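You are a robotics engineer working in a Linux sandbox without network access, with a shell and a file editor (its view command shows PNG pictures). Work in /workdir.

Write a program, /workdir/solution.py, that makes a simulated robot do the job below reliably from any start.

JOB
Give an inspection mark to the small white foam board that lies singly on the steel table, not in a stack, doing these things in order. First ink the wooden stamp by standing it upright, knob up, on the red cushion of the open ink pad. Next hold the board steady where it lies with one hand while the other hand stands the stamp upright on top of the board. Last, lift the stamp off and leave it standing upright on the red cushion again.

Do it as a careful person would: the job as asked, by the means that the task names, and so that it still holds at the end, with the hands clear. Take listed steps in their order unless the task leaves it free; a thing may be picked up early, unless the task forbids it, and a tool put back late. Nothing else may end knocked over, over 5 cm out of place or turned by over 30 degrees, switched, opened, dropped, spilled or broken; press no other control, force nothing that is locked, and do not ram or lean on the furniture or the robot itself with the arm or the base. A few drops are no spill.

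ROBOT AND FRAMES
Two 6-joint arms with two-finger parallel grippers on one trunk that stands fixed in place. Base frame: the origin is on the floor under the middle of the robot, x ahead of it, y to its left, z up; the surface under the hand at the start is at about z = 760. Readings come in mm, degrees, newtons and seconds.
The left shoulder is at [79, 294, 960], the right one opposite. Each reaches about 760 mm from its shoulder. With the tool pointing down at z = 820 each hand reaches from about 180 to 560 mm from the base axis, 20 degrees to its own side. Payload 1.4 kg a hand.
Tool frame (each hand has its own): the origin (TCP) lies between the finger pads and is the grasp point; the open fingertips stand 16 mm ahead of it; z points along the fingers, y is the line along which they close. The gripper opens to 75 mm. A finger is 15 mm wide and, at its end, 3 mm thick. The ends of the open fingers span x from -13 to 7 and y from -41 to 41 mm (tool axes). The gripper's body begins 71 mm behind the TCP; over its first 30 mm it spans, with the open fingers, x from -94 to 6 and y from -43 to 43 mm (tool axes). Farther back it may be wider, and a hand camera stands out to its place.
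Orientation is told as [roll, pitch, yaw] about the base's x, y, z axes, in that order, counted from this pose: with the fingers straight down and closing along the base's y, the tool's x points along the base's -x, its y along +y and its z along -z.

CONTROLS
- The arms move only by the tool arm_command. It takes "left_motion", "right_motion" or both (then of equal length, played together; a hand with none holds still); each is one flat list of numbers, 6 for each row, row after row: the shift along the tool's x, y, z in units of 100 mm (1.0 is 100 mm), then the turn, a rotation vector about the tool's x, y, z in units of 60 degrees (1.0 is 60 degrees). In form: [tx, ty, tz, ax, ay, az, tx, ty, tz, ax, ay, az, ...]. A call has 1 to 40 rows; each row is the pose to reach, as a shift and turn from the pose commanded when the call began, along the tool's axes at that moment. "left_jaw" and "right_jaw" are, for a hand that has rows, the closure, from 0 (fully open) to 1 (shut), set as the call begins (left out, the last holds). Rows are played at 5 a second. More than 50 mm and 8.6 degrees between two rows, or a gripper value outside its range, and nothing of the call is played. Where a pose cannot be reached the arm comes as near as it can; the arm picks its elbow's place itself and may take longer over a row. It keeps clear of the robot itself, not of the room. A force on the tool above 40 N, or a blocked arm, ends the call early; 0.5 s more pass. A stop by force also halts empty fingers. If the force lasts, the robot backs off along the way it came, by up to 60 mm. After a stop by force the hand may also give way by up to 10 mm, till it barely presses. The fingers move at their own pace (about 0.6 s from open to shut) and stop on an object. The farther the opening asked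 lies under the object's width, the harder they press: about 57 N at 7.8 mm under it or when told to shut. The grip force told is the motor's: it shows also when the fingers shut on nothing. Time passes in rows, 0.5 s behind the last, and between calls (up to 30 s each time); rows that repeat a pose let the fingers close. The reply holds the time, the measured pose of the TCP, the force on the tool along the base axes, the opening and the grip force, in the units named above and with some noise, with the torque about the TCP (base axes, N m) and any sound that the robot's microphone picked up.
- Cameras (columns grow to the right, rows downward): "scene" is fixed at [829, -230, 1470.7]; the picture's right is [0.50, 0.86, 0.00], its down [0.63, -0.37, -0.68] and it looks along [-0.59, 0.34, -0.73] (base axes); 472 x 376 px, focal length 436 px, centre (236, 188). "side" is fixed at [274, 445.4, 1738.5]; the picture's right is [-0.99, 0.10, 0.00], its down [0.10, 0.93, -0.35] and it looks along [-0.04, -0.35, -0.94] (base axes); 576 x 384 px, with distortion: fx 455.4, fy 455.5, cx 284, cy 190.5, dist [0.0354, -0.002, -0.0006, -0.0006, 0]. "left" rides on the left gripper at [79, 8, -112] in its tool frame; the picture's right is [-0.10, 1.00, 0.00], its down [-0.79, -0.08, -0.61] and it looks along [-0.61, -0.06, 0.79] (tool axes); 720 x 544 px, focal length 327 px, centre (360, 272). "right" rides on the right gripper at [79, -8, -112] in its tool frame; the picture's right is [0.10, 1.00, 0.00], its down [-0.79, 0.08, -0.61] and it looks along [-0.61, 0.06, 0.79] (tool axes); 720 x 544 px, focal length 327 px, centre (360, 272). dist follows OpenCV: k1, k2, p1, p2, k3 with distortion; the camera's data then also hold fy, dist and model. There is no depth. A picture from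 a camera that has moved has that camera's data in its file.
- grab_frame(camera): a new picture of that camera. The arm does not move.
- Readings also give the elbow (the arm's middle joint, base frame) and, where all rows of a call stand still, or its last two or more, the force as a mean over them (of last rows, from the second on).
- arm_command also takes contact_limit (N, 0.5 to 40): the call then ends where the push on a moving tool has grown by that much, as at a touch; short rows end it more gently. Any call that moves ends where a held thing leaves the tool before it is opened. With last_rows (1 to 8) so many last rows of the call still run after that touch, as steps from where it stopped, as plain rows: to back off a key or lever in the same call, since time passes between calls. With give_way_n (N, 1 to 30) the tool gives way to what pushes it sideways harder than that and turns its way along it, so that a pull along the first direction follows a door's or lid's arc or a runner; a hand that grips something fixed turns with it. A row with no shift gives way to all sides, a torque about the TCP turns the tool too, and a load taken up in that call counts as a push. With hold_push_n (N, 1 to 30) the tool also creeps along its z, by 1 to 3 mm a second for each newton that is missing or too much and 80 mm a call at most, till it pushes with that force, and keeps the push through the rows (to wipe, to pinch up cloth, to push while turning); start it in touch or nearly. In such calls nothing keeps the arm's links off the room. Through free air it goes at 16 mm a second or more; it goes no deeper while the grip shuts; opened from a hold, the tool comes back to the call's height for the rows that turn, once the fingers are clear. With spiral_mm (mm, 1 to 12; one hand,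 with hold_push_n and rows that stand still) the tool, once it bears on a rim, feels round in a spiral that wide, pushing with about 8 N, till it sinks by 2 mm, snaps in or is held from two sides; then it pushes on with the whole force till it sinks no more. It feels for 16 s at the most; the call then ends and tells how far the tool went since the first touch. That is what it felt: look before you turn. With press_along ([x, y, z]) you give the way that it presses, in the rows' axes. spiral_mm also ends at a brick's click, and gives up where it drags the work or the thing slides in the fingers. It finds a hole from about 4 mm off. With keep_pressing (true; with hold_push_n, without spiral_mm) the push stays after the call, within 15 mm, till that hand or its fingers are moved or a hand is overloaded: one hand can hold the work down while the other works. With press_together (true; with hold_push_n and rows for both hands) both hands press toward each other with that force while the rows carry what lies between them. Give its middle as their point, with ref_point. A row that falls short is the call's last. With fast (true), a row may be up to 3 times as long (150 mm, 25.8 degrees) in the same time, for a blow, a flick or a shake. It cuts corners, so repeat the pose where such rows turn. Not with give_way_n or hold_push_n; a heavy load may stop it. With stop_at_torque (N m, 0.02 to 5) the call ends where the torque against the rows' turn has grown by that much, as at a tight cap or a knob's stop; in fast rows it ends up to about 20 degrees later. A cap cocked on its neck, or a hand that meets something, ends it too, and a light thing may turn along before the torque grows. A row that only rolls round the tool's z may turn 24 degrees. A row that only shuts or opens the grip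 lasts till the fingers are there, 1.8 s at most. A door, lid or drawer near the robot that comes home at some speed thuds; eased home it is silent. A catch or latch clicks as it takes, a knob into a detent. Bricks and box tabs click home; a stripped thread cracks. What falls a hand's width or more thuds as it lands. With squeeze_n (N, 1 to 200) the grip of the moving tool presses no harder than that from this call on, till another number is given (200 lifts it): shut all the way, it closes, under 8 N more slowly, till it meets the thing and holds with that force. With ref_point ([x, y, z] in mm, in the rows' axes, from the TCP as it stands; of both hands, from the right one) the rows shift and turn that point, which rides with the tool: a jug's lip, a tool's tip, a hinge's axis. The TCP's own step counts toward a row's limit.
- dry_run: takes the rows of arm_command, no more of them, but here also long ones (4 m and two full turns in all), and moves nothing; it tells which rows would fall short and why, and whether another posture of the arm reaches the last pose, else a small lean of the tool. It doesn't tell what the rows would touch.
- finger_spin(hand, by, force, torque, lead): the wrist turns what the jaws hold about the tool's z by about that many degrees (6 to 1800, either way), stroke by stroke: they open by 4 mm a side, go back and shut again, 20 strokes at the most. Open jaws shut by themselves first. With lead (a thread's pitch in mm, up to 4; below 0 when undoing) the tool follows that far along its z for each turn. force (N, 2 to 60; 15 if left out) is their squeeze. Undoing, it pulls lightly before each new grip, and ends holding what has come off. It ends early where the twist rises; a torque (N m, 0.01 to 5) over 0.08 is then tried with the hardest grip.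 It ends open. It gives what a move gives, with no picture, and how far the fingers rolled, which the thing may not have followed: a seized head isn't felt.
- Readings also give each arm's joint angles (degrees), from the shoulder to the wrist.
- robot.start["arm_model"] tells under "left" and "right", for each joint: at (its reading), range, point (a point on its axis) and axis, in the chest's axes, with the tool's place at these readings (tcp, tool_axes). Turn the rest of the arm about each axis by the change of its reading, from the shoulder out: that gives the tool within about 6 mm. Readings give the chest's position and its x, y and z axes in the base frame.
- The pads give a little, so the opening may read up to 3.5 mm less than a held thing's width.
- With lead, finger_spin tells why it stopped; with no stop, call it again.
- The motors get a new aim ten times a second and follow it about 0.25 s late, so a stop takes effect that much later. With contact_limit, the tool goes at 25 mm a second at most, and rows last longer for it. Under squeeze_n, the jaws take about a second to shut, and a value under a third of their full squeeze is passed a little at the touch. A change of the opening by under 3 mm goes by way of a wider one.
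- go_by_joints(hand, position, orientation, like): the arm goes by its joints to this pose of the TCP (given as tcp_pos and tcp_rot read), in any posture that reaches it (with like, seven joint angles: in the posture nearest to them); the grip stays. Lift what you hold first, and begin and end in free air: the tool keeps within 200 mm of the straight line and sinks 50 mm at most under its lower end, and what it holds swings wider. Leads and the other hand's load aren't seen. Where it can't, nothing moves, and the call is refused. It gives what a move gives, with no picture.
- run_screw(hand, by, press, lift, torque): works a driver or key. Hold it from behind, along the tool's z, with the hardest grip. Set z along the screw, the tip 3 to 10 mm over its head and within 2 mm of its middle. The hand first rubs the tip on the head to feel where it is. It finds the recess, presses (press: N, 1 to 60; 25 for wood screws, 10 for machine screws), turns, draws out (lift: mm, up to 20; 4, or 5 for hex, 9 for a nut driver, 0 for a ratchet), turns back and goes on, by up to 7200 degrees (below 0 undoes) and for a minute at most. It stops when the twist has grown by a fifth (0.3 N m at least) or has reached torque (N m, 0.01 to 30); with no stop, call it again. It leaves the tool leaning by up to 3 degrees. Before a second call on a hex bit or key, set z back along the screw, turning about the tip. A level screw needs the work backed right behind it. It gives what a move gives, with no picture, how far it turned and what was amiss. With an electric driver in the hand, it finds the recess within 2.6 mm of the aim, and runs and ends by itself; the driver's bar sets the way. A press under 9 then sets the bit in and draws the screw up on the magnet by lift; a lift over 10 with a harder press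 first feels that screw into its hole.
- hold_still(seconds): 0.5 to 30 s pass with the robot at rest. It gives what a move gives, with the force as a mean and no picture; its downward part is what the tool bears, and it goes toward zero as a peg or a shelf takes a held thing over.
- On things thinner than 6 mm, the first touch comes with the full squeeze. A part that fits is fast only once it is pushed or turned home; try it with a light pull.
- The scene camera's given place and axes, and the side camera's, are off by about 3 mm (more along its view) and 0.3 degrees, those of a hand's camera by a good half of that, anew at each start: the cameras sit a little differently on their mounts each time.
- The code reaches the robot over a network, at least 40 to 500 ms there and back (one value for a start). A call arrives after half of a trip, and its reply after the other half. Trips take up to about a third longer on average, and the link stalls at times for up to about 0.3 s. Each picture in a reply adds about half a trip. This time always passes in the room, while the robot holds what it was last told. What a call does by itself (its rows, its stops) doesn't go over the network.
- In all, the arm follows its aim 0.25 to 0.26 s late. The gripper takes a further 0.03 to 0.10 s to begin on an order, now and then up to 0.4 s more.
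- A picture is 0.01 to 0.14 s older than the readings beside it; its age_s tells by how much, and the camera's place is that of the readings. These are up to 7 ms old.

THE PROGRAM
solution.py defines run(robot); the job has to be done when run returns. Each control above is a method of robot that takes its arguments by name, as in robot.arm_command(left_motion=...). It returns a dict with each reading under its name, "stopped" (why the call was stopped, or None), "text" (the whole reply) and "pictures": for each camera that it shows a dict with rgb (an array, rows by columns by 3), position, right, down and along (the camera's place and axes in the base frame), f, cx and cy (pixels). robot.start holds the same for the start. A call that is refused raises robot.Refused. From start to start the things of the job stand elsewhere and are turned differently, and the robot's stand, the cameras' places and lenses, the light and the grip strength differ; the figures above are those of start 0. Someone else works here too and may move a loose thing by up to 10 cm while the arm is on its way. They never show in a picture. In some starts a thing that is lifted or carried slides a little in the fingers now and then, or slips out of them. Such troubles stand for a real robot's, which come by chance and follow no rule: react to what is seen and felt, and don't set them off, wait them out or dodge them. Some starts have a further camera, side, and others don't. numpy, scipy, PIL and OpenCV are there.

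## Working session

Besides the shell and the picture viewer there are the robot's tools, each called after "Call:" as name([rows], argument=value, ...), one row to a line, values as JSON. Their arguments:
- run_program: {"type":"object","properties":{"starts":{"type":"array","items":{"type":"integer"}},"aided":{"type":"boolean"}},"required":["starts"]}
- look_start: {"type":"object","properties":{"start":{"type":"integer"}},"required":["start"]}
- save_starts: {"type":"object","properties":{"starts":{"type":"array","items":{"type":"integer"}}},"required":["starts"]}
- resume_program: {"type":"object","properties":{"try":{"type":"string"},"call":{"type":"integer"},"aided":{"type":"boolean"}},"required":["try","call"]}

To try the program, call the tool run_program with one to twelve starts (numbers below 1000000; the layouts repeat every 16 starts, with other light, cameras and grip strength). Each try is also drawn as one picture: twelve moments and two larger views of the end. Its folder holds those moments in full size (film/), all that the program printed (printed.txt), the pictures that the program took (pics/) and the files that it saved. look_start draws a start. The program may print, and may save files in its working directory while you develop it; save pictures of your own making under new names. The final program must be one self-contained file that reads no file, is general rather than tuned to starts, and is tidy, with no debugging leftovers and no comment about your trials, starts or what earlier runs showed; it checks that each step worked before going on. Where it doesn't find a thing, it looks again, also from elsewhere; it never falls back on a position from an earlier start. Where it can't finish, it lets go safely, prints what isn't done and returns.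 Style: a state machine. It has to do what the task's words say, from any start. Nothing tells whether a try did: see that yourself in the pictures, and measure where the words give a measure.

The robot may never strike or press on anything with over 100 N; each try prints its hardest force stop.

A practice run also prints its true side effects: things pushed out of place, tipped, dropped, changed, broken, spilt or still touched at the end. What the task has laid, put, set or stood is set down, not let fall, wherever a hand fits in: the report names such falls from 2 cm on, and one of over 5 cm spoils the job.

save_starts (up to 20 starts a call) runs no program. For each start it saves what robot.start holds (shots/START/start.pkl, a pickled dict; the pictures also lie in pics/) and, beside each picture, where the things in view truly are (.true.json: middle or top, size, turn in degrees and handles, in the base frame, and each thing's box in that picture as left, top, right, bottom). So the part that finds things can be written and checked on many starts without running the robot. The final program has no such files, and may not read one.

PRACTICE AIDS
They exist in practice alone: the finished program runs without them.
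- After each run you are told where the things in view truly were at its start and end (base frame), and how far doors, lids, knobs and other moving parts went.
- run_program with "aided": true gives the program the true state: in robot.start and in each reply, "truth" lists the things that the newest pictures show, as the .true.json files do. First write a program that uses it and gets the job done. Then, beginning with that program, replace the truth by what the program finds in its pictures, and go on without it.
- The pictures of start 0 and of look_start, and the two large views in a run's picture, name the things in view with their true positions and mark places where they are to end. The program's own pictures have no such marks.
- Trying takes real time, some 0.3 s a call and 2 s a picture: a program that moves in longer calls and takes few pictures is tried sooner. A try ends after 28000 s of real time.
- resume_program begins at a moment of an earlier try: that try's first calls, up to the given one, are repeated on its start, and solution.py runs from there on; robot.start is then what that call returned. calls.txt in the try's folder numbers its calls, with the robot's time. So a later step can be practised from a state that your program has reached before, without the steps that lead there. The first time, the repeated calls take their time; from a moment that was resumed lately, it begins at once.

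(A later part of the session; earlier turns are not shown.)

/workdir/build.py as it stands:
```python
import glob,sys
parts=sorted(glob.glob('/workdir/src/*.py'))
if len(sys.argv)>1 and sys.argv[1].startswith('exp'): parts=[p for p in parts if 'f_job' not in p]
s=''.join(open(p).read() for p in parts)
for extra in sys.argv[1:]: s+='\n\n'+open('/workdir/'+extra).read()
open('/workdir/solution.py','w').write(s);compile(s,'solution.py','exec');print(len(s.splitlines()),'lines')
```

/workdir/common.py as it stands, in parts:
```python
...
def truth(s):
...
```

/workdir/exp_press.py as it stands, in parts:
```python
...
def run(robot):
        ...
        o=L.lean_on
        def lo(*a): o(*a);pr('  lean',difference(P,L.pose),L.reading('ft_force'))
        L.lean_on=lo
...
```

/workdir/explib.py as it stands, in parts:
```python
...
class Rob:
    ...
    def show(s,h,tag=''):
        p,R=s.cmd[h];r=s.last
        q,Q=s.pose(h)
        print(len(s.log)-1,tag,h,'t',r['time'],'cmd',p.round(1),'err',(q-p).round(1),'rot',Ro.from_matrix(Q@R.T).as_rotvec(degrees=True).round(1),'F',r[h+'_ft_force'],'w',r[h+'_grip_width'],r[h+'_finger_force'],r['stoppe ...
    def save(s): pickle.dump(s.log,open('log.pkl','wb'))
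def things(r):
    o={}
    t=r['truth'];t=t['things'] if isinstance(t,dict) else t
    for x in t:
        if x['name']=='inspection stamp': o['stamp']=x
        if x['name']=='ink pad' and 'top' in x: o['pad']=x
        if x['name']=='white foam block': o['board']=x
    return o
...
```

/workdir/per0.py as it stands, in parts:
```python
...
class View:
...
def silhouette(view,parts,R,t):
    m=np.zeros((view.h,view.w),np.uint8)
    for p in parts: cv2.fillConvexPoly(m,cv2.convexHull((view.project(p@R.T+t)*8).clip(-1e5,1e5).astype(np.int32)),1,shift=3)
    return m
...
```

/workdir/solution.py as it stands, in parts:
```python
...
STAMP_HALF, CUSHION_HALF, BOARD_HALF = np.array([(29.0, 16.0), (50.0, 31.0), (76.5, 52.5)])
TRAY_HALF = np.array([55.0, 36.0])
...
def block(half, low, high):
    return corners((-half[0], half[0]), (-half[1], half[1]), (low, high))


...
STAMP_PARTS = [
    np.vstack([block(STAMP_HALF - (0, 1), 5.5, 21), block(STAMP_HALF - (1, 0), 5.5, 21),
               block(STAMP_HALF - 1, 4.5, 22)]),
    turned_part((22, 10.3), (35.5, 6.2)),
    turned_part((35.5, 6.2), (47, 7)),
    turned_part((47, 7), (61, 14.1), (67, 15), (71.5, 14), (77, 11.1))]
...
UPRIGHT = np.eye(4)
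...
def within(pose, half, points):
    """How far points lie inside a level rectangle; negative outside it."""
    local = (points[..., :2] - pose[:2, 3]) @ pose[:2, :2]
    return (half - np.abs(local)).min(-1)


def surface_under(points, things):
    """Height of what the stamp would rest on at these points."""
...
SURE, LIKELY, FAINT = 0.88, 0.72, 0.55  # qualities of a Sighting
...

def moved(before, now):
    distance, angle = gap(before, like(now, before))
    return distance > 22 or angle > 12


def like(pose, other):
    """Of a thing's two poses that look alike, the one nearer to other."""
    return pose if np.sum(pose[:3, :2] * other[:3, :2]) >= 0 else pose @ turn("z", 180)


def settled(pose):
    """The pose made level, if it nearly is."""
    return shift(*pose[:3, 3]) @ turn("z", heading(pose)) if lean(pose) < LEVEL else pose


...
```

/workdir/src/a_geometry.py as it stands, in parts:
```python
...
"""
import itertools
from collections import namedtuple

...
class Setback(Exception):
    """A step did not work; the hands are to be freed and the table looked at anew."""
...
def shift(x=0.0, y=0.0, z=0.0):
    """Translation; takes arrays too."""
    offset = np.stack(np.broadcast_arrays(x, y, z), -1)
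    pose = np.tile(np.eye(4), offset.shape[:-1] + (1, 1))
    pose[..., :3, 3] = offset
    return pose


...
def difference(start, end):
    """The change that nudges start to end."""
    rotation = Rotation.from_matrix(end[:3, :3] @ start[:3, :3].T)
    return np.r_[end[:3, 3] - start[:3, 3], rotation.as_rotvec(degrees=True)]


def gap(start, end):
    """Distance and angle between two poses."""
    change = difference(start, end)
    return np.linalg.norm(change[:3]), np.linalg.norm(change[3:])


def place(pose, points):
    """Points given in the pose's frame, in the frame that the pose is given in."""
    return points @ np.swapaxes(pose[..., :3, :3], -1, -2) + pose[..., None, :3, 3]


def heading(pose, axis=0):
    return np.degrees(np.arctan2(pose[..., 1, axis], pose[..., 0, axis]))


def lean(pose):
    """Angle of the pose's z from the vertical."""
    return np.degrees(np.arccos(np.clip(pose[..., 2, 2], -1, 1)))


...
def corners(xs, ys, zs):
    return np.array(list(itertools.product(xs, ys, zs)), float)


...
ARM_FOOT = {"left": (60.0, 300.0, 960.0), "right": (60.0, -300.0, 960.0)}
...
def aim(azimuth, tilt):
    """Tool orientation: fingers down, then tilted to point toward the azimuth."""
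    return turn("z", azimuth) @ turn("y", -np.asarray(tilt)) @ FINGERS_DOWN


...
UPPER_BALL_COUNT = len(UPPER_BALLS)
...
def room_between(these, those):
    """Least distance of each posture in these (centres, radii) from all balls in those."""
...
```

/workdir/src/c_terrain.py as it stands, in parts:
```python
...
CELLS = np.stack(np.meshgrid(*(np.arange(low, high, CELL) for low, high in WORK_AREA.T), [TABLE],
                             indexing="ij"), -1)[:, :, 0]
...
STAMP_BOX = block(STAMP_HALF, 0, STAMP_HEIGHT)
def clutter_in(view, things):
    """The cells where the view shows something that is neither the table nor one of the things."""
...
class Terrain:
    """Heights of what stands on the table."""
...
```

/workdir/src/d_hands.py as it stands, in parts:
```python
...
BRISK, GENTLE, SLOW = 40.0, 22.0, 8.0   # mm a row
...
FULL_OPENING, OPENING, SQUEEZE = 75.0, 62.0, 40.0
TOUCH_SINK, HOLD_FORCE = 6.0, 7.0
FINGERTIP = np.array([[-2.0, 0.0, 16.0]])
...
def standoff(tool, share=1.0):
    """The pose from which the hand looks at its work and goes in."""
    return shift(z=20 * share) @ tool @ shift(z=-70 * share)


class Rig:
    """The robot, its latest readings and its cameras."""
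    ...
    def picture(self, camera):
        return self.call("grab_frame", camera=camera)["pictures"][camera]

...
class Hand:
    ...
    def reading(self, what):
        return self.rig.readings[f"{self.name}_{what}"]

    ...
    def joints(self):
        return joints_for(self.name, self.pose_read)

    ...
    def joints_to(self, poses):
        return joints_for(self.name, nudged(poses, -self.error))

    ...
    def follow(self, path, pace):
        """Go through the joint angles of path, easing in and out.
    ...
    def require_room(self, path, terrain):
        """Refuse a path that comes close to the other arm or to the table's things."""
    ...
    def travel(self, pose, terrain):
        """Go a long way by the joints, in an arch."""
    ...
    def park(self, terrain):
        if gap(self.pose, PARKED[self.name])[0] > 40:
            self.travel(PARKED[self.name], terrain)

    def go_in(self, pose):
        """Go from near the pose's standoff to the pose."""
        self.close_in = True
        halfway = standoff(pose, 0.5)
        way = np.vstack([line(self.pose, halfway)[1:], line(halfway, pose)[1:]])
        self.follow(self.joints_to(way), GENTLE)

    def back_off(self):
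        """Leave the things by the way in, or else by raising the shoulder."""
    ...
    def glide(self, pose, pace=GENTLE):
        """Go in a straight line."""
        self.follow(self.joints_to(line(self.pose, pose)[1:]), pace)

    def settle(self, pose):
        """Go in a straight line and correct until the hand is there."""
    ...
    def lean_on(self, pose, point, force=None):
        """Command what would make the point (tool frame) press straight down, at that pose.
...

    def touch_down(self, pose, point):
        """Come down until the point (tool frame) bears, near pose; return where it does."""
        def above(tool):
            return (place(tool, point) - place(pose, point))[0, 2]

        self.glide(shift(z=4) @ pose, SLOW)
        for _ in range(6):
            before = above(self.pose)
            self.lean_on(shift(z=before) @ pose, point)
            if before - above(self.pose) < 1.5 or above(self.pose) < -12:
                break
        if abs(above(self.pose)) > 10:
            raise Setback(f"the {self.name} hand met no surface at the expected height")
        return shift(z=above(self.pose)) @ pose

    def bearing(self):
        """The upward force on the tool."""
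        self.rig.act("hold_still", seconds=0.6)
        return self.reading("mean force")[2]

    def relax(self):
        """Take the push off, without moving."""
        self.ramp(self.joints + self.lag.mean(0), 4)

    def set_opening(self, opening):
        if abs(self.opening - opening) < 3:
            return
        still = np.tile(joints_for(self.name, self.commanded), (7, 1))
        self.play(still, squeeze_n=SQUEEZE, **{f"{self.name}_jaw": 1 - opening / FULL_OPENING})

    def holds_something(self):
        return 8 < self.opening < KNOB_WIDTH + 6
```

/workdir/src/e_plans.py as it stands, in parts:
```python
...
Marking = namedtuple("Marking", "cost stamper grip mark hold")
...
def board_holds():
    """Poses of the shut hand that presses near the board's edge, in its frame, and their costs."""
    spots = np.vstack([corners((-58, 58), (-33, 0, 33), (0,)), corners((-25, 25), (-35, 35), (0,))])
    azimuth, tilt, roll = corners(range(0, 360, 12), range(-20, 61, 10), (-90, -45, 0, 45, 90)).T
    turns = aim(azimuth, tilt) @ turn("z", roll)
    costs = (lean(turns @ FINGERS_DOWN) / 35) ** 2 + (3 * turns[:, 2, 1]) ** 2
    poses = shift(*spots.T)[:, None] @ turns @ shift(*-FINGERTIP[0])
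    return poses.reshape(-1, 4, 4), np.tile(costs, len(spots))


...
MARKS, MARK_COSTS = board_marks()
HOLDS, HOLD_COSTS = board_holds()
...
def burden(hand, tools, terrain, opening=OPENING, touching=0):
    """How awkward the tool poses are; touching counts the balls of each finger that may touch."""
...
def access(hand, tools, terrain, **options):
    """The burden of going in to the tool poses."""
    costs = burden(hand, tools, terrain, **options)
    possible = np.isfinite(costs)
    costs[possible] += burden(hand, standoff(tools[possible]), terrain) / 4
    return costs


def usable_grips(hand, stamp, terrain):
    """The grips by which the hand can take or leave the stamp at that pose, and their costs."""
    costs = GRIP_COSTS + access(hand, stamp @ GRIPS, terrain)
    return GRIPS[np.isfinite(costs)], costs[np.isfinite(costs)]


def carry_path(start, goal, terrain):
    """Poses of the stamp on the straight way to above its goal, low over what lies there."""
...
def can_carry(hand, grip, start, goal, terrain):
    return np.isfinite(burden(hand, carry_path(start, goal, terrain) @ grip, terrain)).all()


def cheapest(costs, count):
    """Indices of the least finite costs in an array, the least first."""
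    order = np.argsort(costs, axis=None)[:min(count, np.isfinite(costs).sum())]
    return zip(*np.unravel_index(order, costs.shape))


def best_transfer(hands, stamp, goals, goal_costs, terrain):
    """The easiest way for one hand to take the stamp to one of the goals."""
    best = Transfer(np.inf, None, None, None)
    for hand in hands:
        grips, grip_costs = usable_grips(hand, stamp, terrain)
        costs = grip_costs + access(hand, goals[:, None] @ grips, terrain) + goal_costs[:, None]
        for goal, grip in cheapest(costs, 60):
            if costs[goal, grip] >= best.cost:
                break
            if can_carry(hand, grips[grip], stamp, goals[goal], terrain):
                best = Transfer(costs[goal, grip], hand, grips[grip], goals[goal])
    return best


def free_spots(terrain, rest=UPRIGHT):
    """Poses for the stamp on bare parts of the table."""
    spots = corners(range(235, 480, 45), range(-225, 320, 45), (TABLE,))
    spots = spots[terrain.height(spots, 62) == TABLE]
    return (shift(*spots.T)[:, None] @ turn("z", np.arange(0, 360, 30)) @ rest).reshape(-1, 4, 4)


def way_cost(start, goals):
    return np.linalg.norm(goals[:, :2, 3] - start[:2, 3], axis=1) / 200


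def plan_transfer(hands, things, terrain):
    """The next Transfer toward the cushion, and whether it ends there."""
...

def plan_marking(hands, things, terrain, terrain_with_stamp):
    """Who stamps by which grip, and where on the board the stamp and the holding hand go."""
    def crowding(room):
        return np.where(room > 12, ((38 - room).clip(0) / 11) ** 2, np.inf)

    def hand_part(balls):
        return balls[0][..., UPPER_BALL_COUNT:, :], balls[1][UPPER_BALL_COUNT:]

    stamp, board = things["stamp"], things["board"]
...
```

```bash
cd /workdir; python - <<'EOF'
p='src/e_plans.py';s=open(p).read()
s=s.replace("corners(range(0, 360, 12), range(-20, 61, 10), (-90, -45, 0, 45, 90)).T","corners(range(0, 360, 15), range(-40, 51, 10), (-70, 0, 70)).T")
s=s.replace("(3 * turns[:, 2, 1]) ** 2","12 * np.abs(turns[:, 2, 1])")
a=s.index('def plan_marking')
s=s[:a]+'''def hand_part(hand, tools, opening):
    """The balls of forearm, wrist and hand at the tool poses."""
    centres, radii = hand.balls(hand.joints_to(tools), opening)
    return centres[..., UPPER_BALL_COUNT:, :], radii[UPPER_BALL_COUNT:]


def best_hold(holders, costs, obstacles, limit):
    """Index and cost of the best holding posture beside the obstacles, if under the limit."""
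    among, room = np.flatnonzero(costs < limit), np.full(len(costs), np.inf)
    for balls in obstacles:
        if len(among):
            room[among] = np.minimum(room[among], room_between((holders[0][among], holders[1]), balls))
        totals = costs + np.where(room > 12, ((38 - room).clip(0) / 11) ** 2, np.inf)
        among = among[totals[among] < limit]
    return min(((index, totals[index]) for index in among), key=lambda pair: pair[1], default=None)


def plan_marking(hands, things, terrain, terrain_with_stamp):
    """Who stamps by which grip, and where on the board the stamp and the holding hand go."""
    stamp, board = things["stamp"], things["board"]
    best = Marking(np.inf, None, None, None, None)
    for stamper in hands:
        grips, grip_costs = usable_grips(stamper, stamp, terrain)
        tools = board @ MARKS[:, None] @ grips
        costs = grip_costs + access(stamper, tools, terrain) + MARK_COSTS[:, None]
        hold_costs = HOLD_COSTS + access(stamper.other, board @ HOLDS, terrain_with_stamp,
                                         opening=0, touching=4)
        usable = np.argsort(hold_costs)[:min(600, np.isfinite(hold_costs).sum())]
        holders, tried = hand_part(stamper.other, board @ HOLDS[usable], 0), set()
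        for mark, grip in cheapest(costs, 500):
            key = tuple(tools[mark, grip].round(1).flat)
            path = carry_path(stamp, board @ MARKS[mark], terrain) @ grips[grip]
            if key in tried or not np.isfinite(burden(stamper, path, terrain)).all():
                continue
            tried.add(key)
            foot = place(board @ MARKS[mark], corners((-14, 14), (0,), (12,))), np.full(2, 12.0)
            way = np.vstack([path[::3], standoff(stamp @ grips[grip])[None]])
            obstacles = (foot, hand_part(stamper, tools[mark, grip], OPENING),
                         hand_part(stamper, way, OPENING))
            limit = best.cost - costs[mark, grip] - 0.4
            if limit < 0:
                break
            found = best_hold(holders, hold_costs[usable], obstacles, limit)
            if found:
                best = Marking(costs[mark, grip] + found[1], stamper, grips[grip], MARKS[mark],
                               HOLDS[usable[found[0]]])
    if best.stamper is None:
        raise Setback("the two hands find no room on the board")
    return best
'''
open(p,'w').write(s)
EOF
python t_plan.py | cut -d'|' -f2
```

```text
 l 2.0 [-83.0  38.0] [24.0 -8.0] hold [-58.0  33.0] [-78.0   0.0  -0.0  -0.0] room 26.0 5.8s
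 l 2.7 [-12.0  30.0] [-24.0  -8.0] hold [ 58.0  33.0] [ 108.0   40.0    0.0   40.0] room 34.0 2.3s
 l 2.3 [-5.0 20.0] [ 24.0   8.0] hold [-58.0  33.0] [ 110.0   40.0    0.0   40.0] room 32.0 3.2s
 l 3.3 [-55.0  38.0] [-24.0   8.0] hold [ 58.0 -33.0] [ 75.0  40.0   0.0 -40.0] room 31.0 4.6s
 l 3.8 [-44.0  38.0] [ 24.0   8.0] hold [-58.0 -33.0] [ 56.0  50.0   0.0 -50.0] room 28.0 3.4s
 l 3.0 [-79.0  45.0] [ 24.0   8.0] hold [-58.0 -33.0] [-94.0   0.0  -0.0  -0.0] room 25.0 5.5sTraceback (most recent call last):
  File "/workdir/t_plan.py", line 15, in <module>
    t1=time.time();m=plan_marking(rig.hands,T,ter,Terrain(T,cl));h=m.stamper.other
                     ~~~~~~~~~~~~^^^^^^^^^^^^^^^^^^^^^^^^^^^^^^^
  File "/workdir/src/e_plans.py", line 181, in plan_marking
    raise Setback("the two hands find no room on the board")
dev.Setback: the two hands find no room on the board
```

```bash
cd /workdir; python - <<'EOF'
p='src/e_plans.py';s=open(p).read()
a=s.index('def best_hold')
s=s[:a]+'''def best_hold(holders, costs, obstacles, limit):
    """Index and cost of the best holding posture beside the obstacles, if under the limit."""
    among, room = np.flatnonzero(costs < limit), np.full(len(costs), np.inf)
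    for (centres, radii), few in itertools.product(obstacles, (slice(0, None, 3), slice(None))):
        if not len(among):
            return None
        near = room_between((holders[0][among, few], holders[1][few]),
                            (centres[..., few, :], radii[few]))
        room[among] = np.minimum(room[among], near)
        totals = costs + np.where(room > 12, ((38 - room).clip(0) / 11) ** 2, np.inf)
        among = among[totals[among] < limit]
    return min(zip(among, totals[among]), key=lambda pair: pair[1], default=None)


def plan_marking(hands, things, terrain, terrain_with_stamp):
    """Who stamps by which grip, and where on the board the stamp and the holding hand go."""
    stamp, board = things["stamp"], things["board"]
    best = Marking(30.0, None, None, None, None)
    for stamper in hands:
        grips, grip_costs = usable_grips(stamper, stamp, terrain)
        tools = board @ MARKS[:, None] @ grips
        costs = grip_costs + access(stamper, tools, terrain) + MARK_COSTS[:, None]
        hold_costs = HOLD_COSTS + access(stamper.other, board @ HOLDS, terrain_with_stamp,
                                         opening=0, touching=4)
        holds, hold_costs = HOLDS[np.isfinite(hold_costs)], hold_costs[np.isfinite(hold_costs)]
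        holders, tried = hand_part(stamper.other, board @ holds, 0), set()
        for mark, grip in cheapest(costs, 1500):
            limit, key = best.cost - costs[mark, grip] - 0.5, tuple(tools[mark, grip].round(1).flat)
            if limit < 0 or key in tried:
                continue
            path = carry_path(stamp, board @ MARKS[mark], terrain) @ grips[grip]
            if not np.isfinite(burden(stamper, path, terrain)).all():
                continue
            tried.add(key)
            foot = place(board @ MARKS[mark], corners((-14, 14), (0,), (12,))), np.full(2, 12.0)
            way = np.vstack([path[::3], standoff(stamp @ grips[grip])[None]])
            obstacles = (hand_part(stamper, tools[mark, grip], OPENING), foot,
                         hand_part(stamper, way, OPENING))
            found = best_hold(holders, hold_costs, obstacles, limit)
            if found:
                best = Marking(costs[mark, grip] + found[1], stamper, grips[grip], MARKS[mark],
                               holds[found[0]])
    if best.stamper is None:
        raise Setback("the two hands find no room on the board")
    return best
'''
open(p,'w').write(s)
EOF
python t_plan.py | cut -d'|' -f2
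```

```text
 l 2.0 [-83.0  38.0] [24.0 -8.0] hold [-58.0  33.0] [-78.0   0.0  -0.0  -0.0] room 26.0 3.6s
 l 2.7 [-12.0  30.0] [-24.0  -8.0] hold [ 58.0  33.0] [ 108.0   40.0    0.0   40.0] room 34.0 3.2s
 l 2.0 [  5.0  20.0] [ 24.0   8.0] hold [-58.0  33.0] [ 110.0   40.0    0.0   40.0] room 36.0 2.8s
 l 3.3 [-55.0  38.0] [-24.0   8.0] hold [ 58.0 -33.0] [ 75.0  40.0   0.0 -40.0] room 31.0 4.3s
 l 3.8 [-44.0  38.0] [ 24.0   8.0] hold [-58.0 -33.0] [ 56.0  50.0   0.0 -50.0] room 28.0 3.2s
 l 2.7 [-89.0  38.0] [ 24.0   8.0] hold [-58.0 -33.0] [ 86.0  40.0   0.0 -40.0] room 32.0 3.6s
 l 1.9 [-58.0  30.0] [-24.0  -8.0] hold [ 58.0 -33.0] [ 117.0   40.0    0.0   40.0] room 36.0 8.3s
 l 1.4 [-45.0  45.0] [-24.0  -8.0] hold [ 58.0  33.0] [ 30.0  10.0   0.0 -10.0] room 38.0 6.4s
 l 2.2 [-49.0  38.0] [24.0 -8.0] hold [-58.0  33.0] [ 96.0  40.0   0.0 -40.0] room 36.0 6.6s
 l 2.2 [-73.0  38.0] [24.0 -8.0] hold [-58.0  33.0] [ 72.0  40.0   0.0 -40.0] room 36.0 3.2s
 r 2.9 [ 43.0  38.0] [ 24.0   8.0] hold [-58.0 -33.0] [-62.0  40.0   0.0 -40.0] room 28.0 3.6s
 l 1.5 [-55.0  45.0] [-24.0   8.0] hold [ 58.0 -33.0] [ 20.0  10.0   0.0 -10.0] room 34.0 5.4s
 l 1.4 [-61.0  45.0] [24.0 -8.0] hold [-58.0  33.0] [ 19.0  10.0   0.0 -10.0] room 38.0 3.5s
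 l 2.2 [-60.0  45.0] [24.0 -8.0] hold [-58.0  33.0] [ 50.0  30.0   0.0 -30.0] room 33.0 2.5s
 l 3.1 [-80.0  45.0] [-24.0  -8.0] hold [ 58.0  33.0] [ 65.0  30.0   0.0 -30.0] room 35.0 4.0s
 l 1.8 [-74.0  38.0] [-24.0  -8.0] hold [ 58.0  33.0] [  1.0  10.0   0.0 -10.0] room 28.0 0.8s
```

```bash
cd /workdir; cat > src/f_job.py <<'EOF'


# ---------------------------------------------------------------- the job

class State(enum.Enum):
    SURVEY = "look over the table"
    FETCH = "take the stamp"
    STOP_OVER = "stand the stamp where it is easier to take"
    INK = "ink the stamp on the cushion"
    HOLD = "hold the board"
    MARK = "stand the stamp on the held board"
    RETURN = "leave the stamp on the cushion"
    CHECK = "clear the hands and check"
    RECOVER = "free the hands"
    DONE = "done"


MAX_STEPS, MAX_SETBACKS = 90, 12
LOOKOUTS = ((310, 300, 10), (330, 120, 10), (430, 120, 30), (330, -20, 20))     # x, y, tilt


def stands_on(stamp, surface, half):
    """Whether the stamp is upright, with its whole foot on that level rectangle."""
    foot = place(stamp, block(STAMP_HALF, 0, 0))
    return (lean(stamp) < 7 and abs(stamp[2, 3] - surface[2, 3]) < 7
            and within(surface, half, foot).min() > -1)


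class Job:
    """The state machine. Each state's method returns the next state or raises Setback."""

    def __init__(self, robot):
        self.rig = Rig(robot)
        self.hands = self.rig.hands
        self.things = {}                    # poses; the stamp's is left out while it is held
        self.clutter = np.zeros(CELLS.shape[:2], bool)
        self.transfer = self.marking = self.held_at = None
        self.inked = self.marked = False

    def run(self):
        steps = {State.SURVEY: self.survey, State.FETCH: self.fetch,
                 State.STOP_OVER: self.stop_over, State.INK: self.ink, State.HOLD: self.hold,
                 State.MARK: self.mark, State.RETURN: self.put_back, State.CHECK: self.check,
                 State.RECOVER: self.recover}
        state, setbacks = State.SURVEY, 0
        for _ in range(MAX_STEPS):
            try:
                state = steps[state]()
            except Setback as setback:
                print(f"Could not {state.value}: {setback}.")
                state, setbacks = State.RECOVER, setbacks + 1
            if state is State.DONE:
                print("The board is marked, and the stamp stands on its cushion.")
                return
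            if setbacks > MAX_SETBACKS:
                break
        self.give_up()

    # ------------------------------------------------------------ states

    def survey(self):
        self.locate_all()
        return State.FETCH

    def fetch(self):
        self.transfer, to_cushion = plan_transfer(self.hands, self.things, self.terrain("stamp"))
        self.transfer.hand.other.park(self.terrain())
        if not self.pick(self.transfer.hand, self.transfer.grip):
            return State.FETCH
        if not to_cushion:
            return State.STOP_OVER
        return State.RETURN if self.marked else State.INK

    def stop_over(self):
        self.stand_on_table(self.transfer.hand, self.transfer.goal)
        return State.FETCH

    def ink(self):
        self.stand_on_cushion(self.transfer.hand, self.transfer.goal)
        self.inked = True
        return State.HOLD

    def hold(self):
        self.marking = plan_marking(self.hands, self.things, self.terrain("stamp"), self.terrain())
        holder = self.marking.stamper.other
        holder.other.park(self.terrain())
        holder.set_opening(FULL_OPENING)
        holder.travel(standoff(self.things["board"] @ self.marking.hold), self.terrain())
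        if not self.look(holder, "board"):
            return State.HOLD
        holder.set_opening(0)
        holder.go_in(shift(z=22) @ self.things["board"] @ self.marking.hold)
        if not self.look(holder, "board"):
            return State.HOLD
        pose = self.things["board"] @ self.marking.hold
        holder.settle(shift(z=14) @ pose)
        holder.lean_on(holder.touch_down(pose, FINGERTIP), FINGERTIP, HOLD_FORCE)
        self.held_at = holder.pose
        self.require_hold(holder)
        return State.MARK

    def mark(self):
        stamper, holder = self.marking.stamper, self.marking.stamper.other
        if not self.pick(stamper, self.marking.grip):
            raise Setback("the stamp has been moved")
        if not self.carry_over(stamper, "board", self.marking.mark):
            raise Setback("the board has moved")
        self.require_hold(holder)
        self.stand(stamper, self.things["board"] @ self.marking.mark)
        if not stands_on(self.things["stamp"], self.things["board"], BOARD_HALF):
            raise Setback("the stamp does not stand on the board")
        self.require_hold(holder)
        self.marked = True
        self.grasp(stamper, self.marking.grip)
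        return State.RETURN

    def put_back(self):
        hand = next(hand for hand in self.hands if hand.grip is not None)
        self.stand_on_cushion(hand, self.transfer.goal)
        return State.CHECK

    def check(self):
        self.locate_all()
        if not stands_on(self.things["stamp"], self.things["pad"], TRAY_HALF):
            print("The stamp does not stand on the cushion any more.")
            return State.FETCH
        return State.DONE

    def recover(self):
        for hand in self.hands:
            if hand.grip is not None and hand.holds_something():
                self.put_down_nearby(hand)
            hand.grip = None
        return State.SURVEY

    def give_up(self):
        for hand in sorted(self.hands, key=lambda hand: hand.grip is None):
            with contextlib.suppress(Setback):
                if hand.grip is not None and hand.holds_something():
                    self.lower_and_let_go(hand)
                self.clear_away(hand)
        left_undone = ([State.INK] * (not self.inked) + [State.MARK] * (not self.marked)
                       + [State.RETURN])
        print("Not done: " + "; ".join(state.value for state in left_undone) + ".")

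    # ------------------------------------------------------------ looking

    def terrain(self, *without):
        return Terrain(self.things, self.clutter, without)

    def locate_all(self):
        """Clear the hands away and find the three things."""
        for hand in sorted(self.hands, key=lambda hand: hand.opening < 5):
            self.clear_away(hand)
        views = [self.rig.view(camera) for camera in self.rig.fixed_cameras]
        for name in ("board", "pad", "stamp"):
            self.locate(name, views, self.hands)
        self.clutter = np.any([clutter_in(view, self.things) for view in views], axis=0)

    def locate(self, name, views, free_hands):
        """Find a thing in the fixed cameras' views, or else with the free hands' cameras."""
        best = max((find(view, name, np.zeros(6), self.things) for view in views),
                   key=lambda each: each.quality)
        for (x, y, tilt), hand in itertools.product(LOOKOUTS, free_hands):
            if best.quality >= LIKELY:
                break
            side = 1 if hand.name == "left" else -1
            azimuth = np.degrees(np.arctan2(side * y - ARM_FOOT[hand.name][1], x))
            hand.travel(shift(x, side * y, 990) @ aim(azimuth, tilt), self.terrain())
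            best = max(best, find(hand.view(), name, hand.error, self.things),
                       key=lambda each: each.quality)
            hand.park(self.terrain())
        if best.quality < FAINT:
            raise Setback(f"the {name} is nowhere to be seen")
        self.things[name] = settled(best.pose)

    def look(self, hand, name, view=None):
        """Place a thing and the hand exactly, by its camera; False if the thing has moved."""
        sighting = find(view or hand.view(), name, hand.error, self.things)
        before = self.things[name]
        if sighting.quality < (LIKELY if moved(before, sighting.pose) else FAINT):
            if hand.grip is None:
                raise Setback(f"the {name} is not where it was")
            self.locate(name, [self.rig.view(camera) for camera in self.rig.fixed_cameras], [])
            return False
        self.things[name], hand.error = settled(sighting.pose), sighting.error
        return not moved(before, sighting.pose)

    def look_at_grip(self, hand):
        """Measure how the stamp sits in the fingers; return the view, with the stamp shaded."""
        if not hand.holds_something():
            raise Setback("the stamp is not in the fingers")
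        view = hand.view()
        sighting = find_held(view, hand.stamp, hand.error)
        if sighting.quality < FAINT:
            raise Setback("the stamp does not show in the fingers")
        hand.grip = np.linalg.inv(sighting.pose) @ hand.pose
        view.shaded |= view.silhouette(STAMP_PARTS, sighting.pose, hand.error)
        return view

    def require_hold(self, holder):
        if holder.bearing() < HOLD_FORCE / 2 or gap(self.held_at, holder.pose)[0] > 8:
            raise Setback("the board is not held")

    # ------------------------------------------------------------ handling

    def clear_away(self, hand):
        if hand.close_in and hand.opening > 5:
            hand.set_opening(OPENING)
        hand.back_off()
        hand.park(self.terrain())

    def pick(self, hand, grip):
        """Take the stamp by its knob and lift it; False if it turns out to be elsewhere."""
        hand.back_off()
        hand.set_opening(OPENING)
        hand.travel(standoff(self.things["stamp"] @ grip), self.terrain("stamp"))
        if not self.look(hand, "stamp"):
            return False
        hand.go_in(self.things["stamp"] @ grip)
        if not self.look(hand, "stamp"):
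            return False
        self.grasp(hand, grip)
        return True

    def grasp(self, hand, grip):
        """With the open fingers round the knob, shut them and lift."""
        hand.settle(self.things["stamp"] @ grip)
        hand.set_opening(0)
        if not hand.holds_something():
            raise Setback("the fingers missed the knob")
        hand.grip = np.linalg.inv(self.things.pop("stamp")) @ hand.pose
        hand.glide(shift(z=CLEARANCE) @ hand.pose, SLOW)
        self.look_at_grip(hand)

    def carry(self, hand, goal):
        """Carry the stamp to above the goal; return the hand's view there."""
        terrain = self.terrain()
        path = hand.joints_to(carry_path(hand.stamp, goal, terrain) @ hand.grip)
        hand.require_room(path, terrain)
        hand.follow(path, GENTLE)
        return self.look_at_grip(hand)

    def carry_over(self, hand, name, spot):
        """Carry the stamp to above a spot on a thing; False if the thing has moved."""
        return self.look(hand, name, self.carry(hand, self.things[name] @ spot))

    def stand(self, hand, goal):
        """From above the goal, set the stamp down, let go of it and see where it stands."""
        for _ in range(3):
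            hand.settle(shift(z=12) @ goal @ hand.grip)
            hand.touch_down(goal @ hand.grip, np.linalg.inv(hand.grip)[None, :3, 3])
            self.look_at_grip(hand)
            distance, angle = gap(hand.stamp, goal)
            if distance < 9 and angle < 8:
                break
            hand.glide(shift(z=CLEARANCE) @ hand.pose, SLOW)
            self.look_at_grip(hand)
        else:
            raise Setback("the stamp does not come down square")
        self.let_go(hand)
        sighting = find_held(hand.view(), self.things["stamp"], hand.error)
        if sighting.quality < FAINT or lean(sighting.pose) > 7:
            raise Setback("the stamp did not stay upright")
        self.things["stamp"] = settled(shift(z=goal[2, 3] - sighting.pose[2, 3]) @ sighting.pose)
        hand.error[2] += goal[2, 3] - sighting.pose[2, 3]

    def let_go(self, hand):
        hand.relax()
        self.things["stamp"], hand.grip = hand.stamp, None
        hand.set_opening(OPENING)

    def stand_on_table(self, hand, goal):
        self.carry(hand, goal)
        self.stand(hand, goal)

    def stand_on_cushion(self, hand, like_pose):
        spot = like(self.things["pad"], like_pose)
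        self.things["pad"] = spot
        if not any(self.carry_over(hand, "pad", UPRIGHT) for _ in range(3)):
            raise Setback("the pad is not where it was")
        self.stand(hand, self.things["pad"])
        if not stands_on(self.things["stamp"], self.things["pad"], CUSHION_HALF):
            raise Setback("the stamp is not wholly on the cushion")

    def put_down_nearby(self, hand):
        """Stand the held stamp on a bare spot, or failing that leave it where it is."""
        terrain = self.terrain()
        goals = free_spots(terrain)
        costs = burden(hand, goals @ hand.grip, terrain) + 4 * way_cost(hand.stamp, goals)
        with contextlib.suppress(Setback):
            for (index,) in cheapest(costs, 30):
                if can_carry(hand, hand.grip, hand.stamp, goals[index], terrain):
                    return self.stand_on_table(hand, goals[index])
        if hand.grip is not None and hand.holds_something():
            self.lower_and_let_go(hand)

    def lower_and_let_go(self, hand):
        box = place(hand.stamp, STAMP_BOX)
        lowest = box[box[:, 2].argmin()]
        drop = lowest[2] - surface_under(box, self.things).max()
        with contextlib.suppress(Setback):
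            hand.touch_down(shift(z=-drop) @ hand.pose, place(np.linalg.inv(hand.pose), lowest[None]))
        self.let_go(hand)


def run(robot):
    Job(robot).run()
EOF
python - <<'EOF'
p='/workdir/src/a_geometry.py';s=open(p).read()
s=s.replace("import itertools\n","import contextlib\nimport enum\nimport itertools\n")
open(p,'w').write(s)
p='/workdir/src/b_vision.py';s=open(p).read()
s=s.replace('''def moved(before, now):
''','''def moved(before, now):
    if now is None:
        return True
''')
open(p,'w').write(s)
EOF
cat > dbg.py <<'EOF'
# ---- development logging (appended in dev builds only)
import pickle,time,functools,traceback
np.set_printoptions(precision=1,suppress=True,linewidth=200,floatmode='fixed',sign=' ')
_F=open('dbg.txt','w');_S={'n':0,'t':0,'truth':{},'pics':[],'last':None}
def _pr(*a): print(f"[{_S['n']:3d} t{_S['t']:5.0f}]",*a,file=_F,flush=True)
def _p(T): return 'None' if T is None else f"{T[:3,3]} yaw {heading(T):.0f} lean {lean(T):.1f}"
_call=Rig.call
def _c(self,control,**k):
    r=_call(self,control,**k);_S['n']+=1;_S['t']=r.get('time',_S['t'])
    if r.get('stopped'): _pr('STOPPED',r['stopped'],'|',r['text'][:300].replace('\n',' '))
    elif 'sound' in r.get('text','') or 'thud' in r.get('text',''): _pr('SOUND',[l for l in r['text'].split('\n') if 'sound' in l or 'thud' in l])
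    if control=='grab_frame':
        t=r.get('truth');o={}
        if t:
            for x in (t['things'] if isinstance(t,dict) else t):
                if x['name']=='inspection stamp': o['stamp']=x
                if x['name']=='ink pad' and 'top' in x: o['pad']=x
                if x['name']=='white foam block': o['board']=x
        _S['truth']=o;_S['last']=(_S['n'],k['camera'])
    return r
Rig.call=_c
_vi=View.__init__
def _v(self,picture,grey=None,mount=None,opening=0.0):
    _vi(self,picture,grey,mount,opening);self.tag=_S['last'];self.truth=_S['truth'];self.args=(grey,mount,opening)
View.__init__=_v
def _tr(view,name):
    x=view.truth.get(name)
    return '' if not x else f" | true {x.get('centre',x.get('top'))} yaw {x['yaw']} tilt {x.get('tilt')} foot {x.get('foot_top_z',[0])[0]}"
_find=find
def find(view,name,error,things):
    t0=time.process_time();r=_find(view,name,error,things)
    _pr('  find',view.tag,name,f'q{r.quality:.2f}',_p(r.pose),'err',r.error if view.on_hand else '',f'{time.process_time()-t0:.1f}s',_tr(view,name))
    _S['pics'].append(dict(kind='find',tag=view.tag,args=view.args,name=name,error=error.copy(),things=dict(things),result=tuple(r),shaded=np.packbits(view.shaded),truth=view.truth));return r
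_held=find_held
def find_held(view,expected,error):
    r=_held(view,expected,error)
    _pr('  held',view.tag,f'q{r.quality:.2f}',_p(r.pose),'d',None if r.pose is None else difference(expected,r.pose),_tr(view,'stamp'))
    _S['pics'].append(dict(kind='held',tag=view.tag,args=view.args,name='stamp',error=error.copy(),expected=expected,result=tuple(r),truth=view.truth));return r
def _wrap(cls,name,after=None):
    f=getattr(cls,name)
    def g(self,*a,**k):
        if cls is Job: _pr('==',name)
        try: r=f(self,*a,**k)
        except Setback as e:
            if cls is Job: _pr('!! SETBACK',name,e)
            raise
        if after: _pr('   ',self.name[0],name,*after(self,a,r))
        return r
    setattr(cls,name,g)
for _n in 'survey fetch stop_over ink hold mark put_back check recover give_up'.split(): _wrap(Job,_n)
_wrap(Hand,'travel',lambda s,a,r:(difference(a[0],s.pose),'q',s.joints.round()))
_wrap(Hand,'settle',lambda s,a,r:(difference(a[0],s.pose),))
_wrap(Hand,'touch_down',lambda s,a,r:(difference(a[0],s.pose),'F',s.reading('ft_force')))
_wrap(Hand,'bearing',lambda s,a,r:(s.reading('mean force'),))
_wrap(Hand,'set_opening',lambda s,a,r:(a[0],s.opening,s.reading('finger_force')))
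_run=run
def run(robot):
    try: _run(robot)
    finally: pickle.dump(_S['pics'],open('finds.pkl','wb'))
EOF
python build.py dbg.py
```

```text
1448 lines
```

Call:
run_program(starts=[2], aided=true)

```text
start 2: the program ran to its end; ended at 399 s after 274 calls; force stops 0; side effects: none; picture: runs/009_start2/film.png
truly, at the start (base frame, mm): inspection stamp middle [392.0, -122.0, 798.0], turned 90.0 degrees; ink pad top [454.0, 217.0, 774.0], turned -5.0 degrees; white foam block middle [501.0, 18.0, 777.0], turned 95.0 degrees; ink pad middle [457.0, 253.0, 768.0], turned -5.0 degrees; count key middle [539.0, -208.0, 797.0], slid to -0.0 (shut 0.0, open 5.0); zero key middle [539.0, -247.0, 797.0], slid to -0.0 (shut 0.0, open 5.0); tally counter middle [555.0, -225.0, 783.0], turned -90.0 degrees
truly, at the end (base frame, mm): inspection stamp middle [444.0, 221.0, 812.0], turned 175.0 degrees; ink pad top [455.0, 217.0, 774.0], turned -5.0 degrees; white foam block middle [498.0, 16.0, 777.0], turned 95.0 degrees; ink pad middle [458.0, 253.0, 768.0], turned -5.0 degrees; zero key middle [539.0, -247.0, 797.0], slid to -0.0 (shut 0.0, open 5.0); second hooked bottom flap middle [580.0, 456.0, 773.0], turned to 2.5 degrees (shut 90.0, open 0.0); bottom tongue flap middle [578.0, 478.0, 775.0], turned to -2.6 degrees (shut 90.0, open 0.0); second hooked bottom flap middle [593.0, 458.0, 789.0], turned to 3.7 degrees (shut 90.0, open 0.0); bottom tongue flap middle [589.0, 480.0, 791.0], turned to -3.5 degrees (shut 90.0, open 0.0); second hooked bottom flap middle [591.0, 460.0, 786.0], turned to 3.5 degrees (shut 90.0, open 0.0); second hooked bottom flap middle [582.0, 458.0, 770.0], turned to 2.2 degrees (shut 90.0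, open 0.0); count key middle [539.0, -208.0, 797.0], slid to -0.0 (shut 0.0, open 5.0); second hooked bottom flap middle [590.0, 462.0, 783.0], turned to 2.7 degrees (shut 90.0, open 0.0); second hooked bottom flap middle [589.0, 463.0, 779.0], turned to 2.5 degrees (shut 90.0, open 0.0); second hooked bottom flap middle [588.0, 465.0, 776.0], turned to 2.3 degrees (shut 90.0, open 0.0); second hooked bottom flap middle [584.0, 460.0, 767.0], turned to 2.0 degrees (shut 90.0, open 0.0)
truly, parts that move: count key slides from 0 (shut) to 5 (open) mm: -0 at the start, -0 to -0 on the way, -0 at the end; zero key slides from 0 (shut) to 5 (open) mm: -0 at the start, -0 to -0 on the way, -0 at the end; second hooked bottom flap turns from 90 (shut) to 0 (open) degrees: 2.5 at the start, 2.5 to 2.5 on the way, 2.5 at the end; bottom tongue flap turns from 90 (shut) to 0 (open) degrees: -2.6 at the start, -2.6 to -2.6 on the way, -2.6 at the end; bottom tongue flap turns from 90 (shut) to 0 (open) degrees: -3.5 at the start, -3.5 to -3.5 on the way, -3.5 at the end; second hooked bottom flap turns from 90 (shut) to 0 (open) degrees: 3.7 at the start, 3.7 to 3.7 on the way, 3.7 at the end; bottom tongue flap turns from 90 (shut) to 0 (open) degrees: -3.8 at the start, -3.8 to -3.8 on the way, -3.8 at the end; second hooked bottom flap turns from 90 (shut) to 0 (open) degrees: 3.5 at the start, 3.5 to 3.5 on the way, 3.5 at the end
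Could not leave the stamp on the cushion: the stamp does not come down square.
Could not leave the stamp on the cushion: the stamp does not come down square.
The board is marked, and the stamp stands on its cushion.
```

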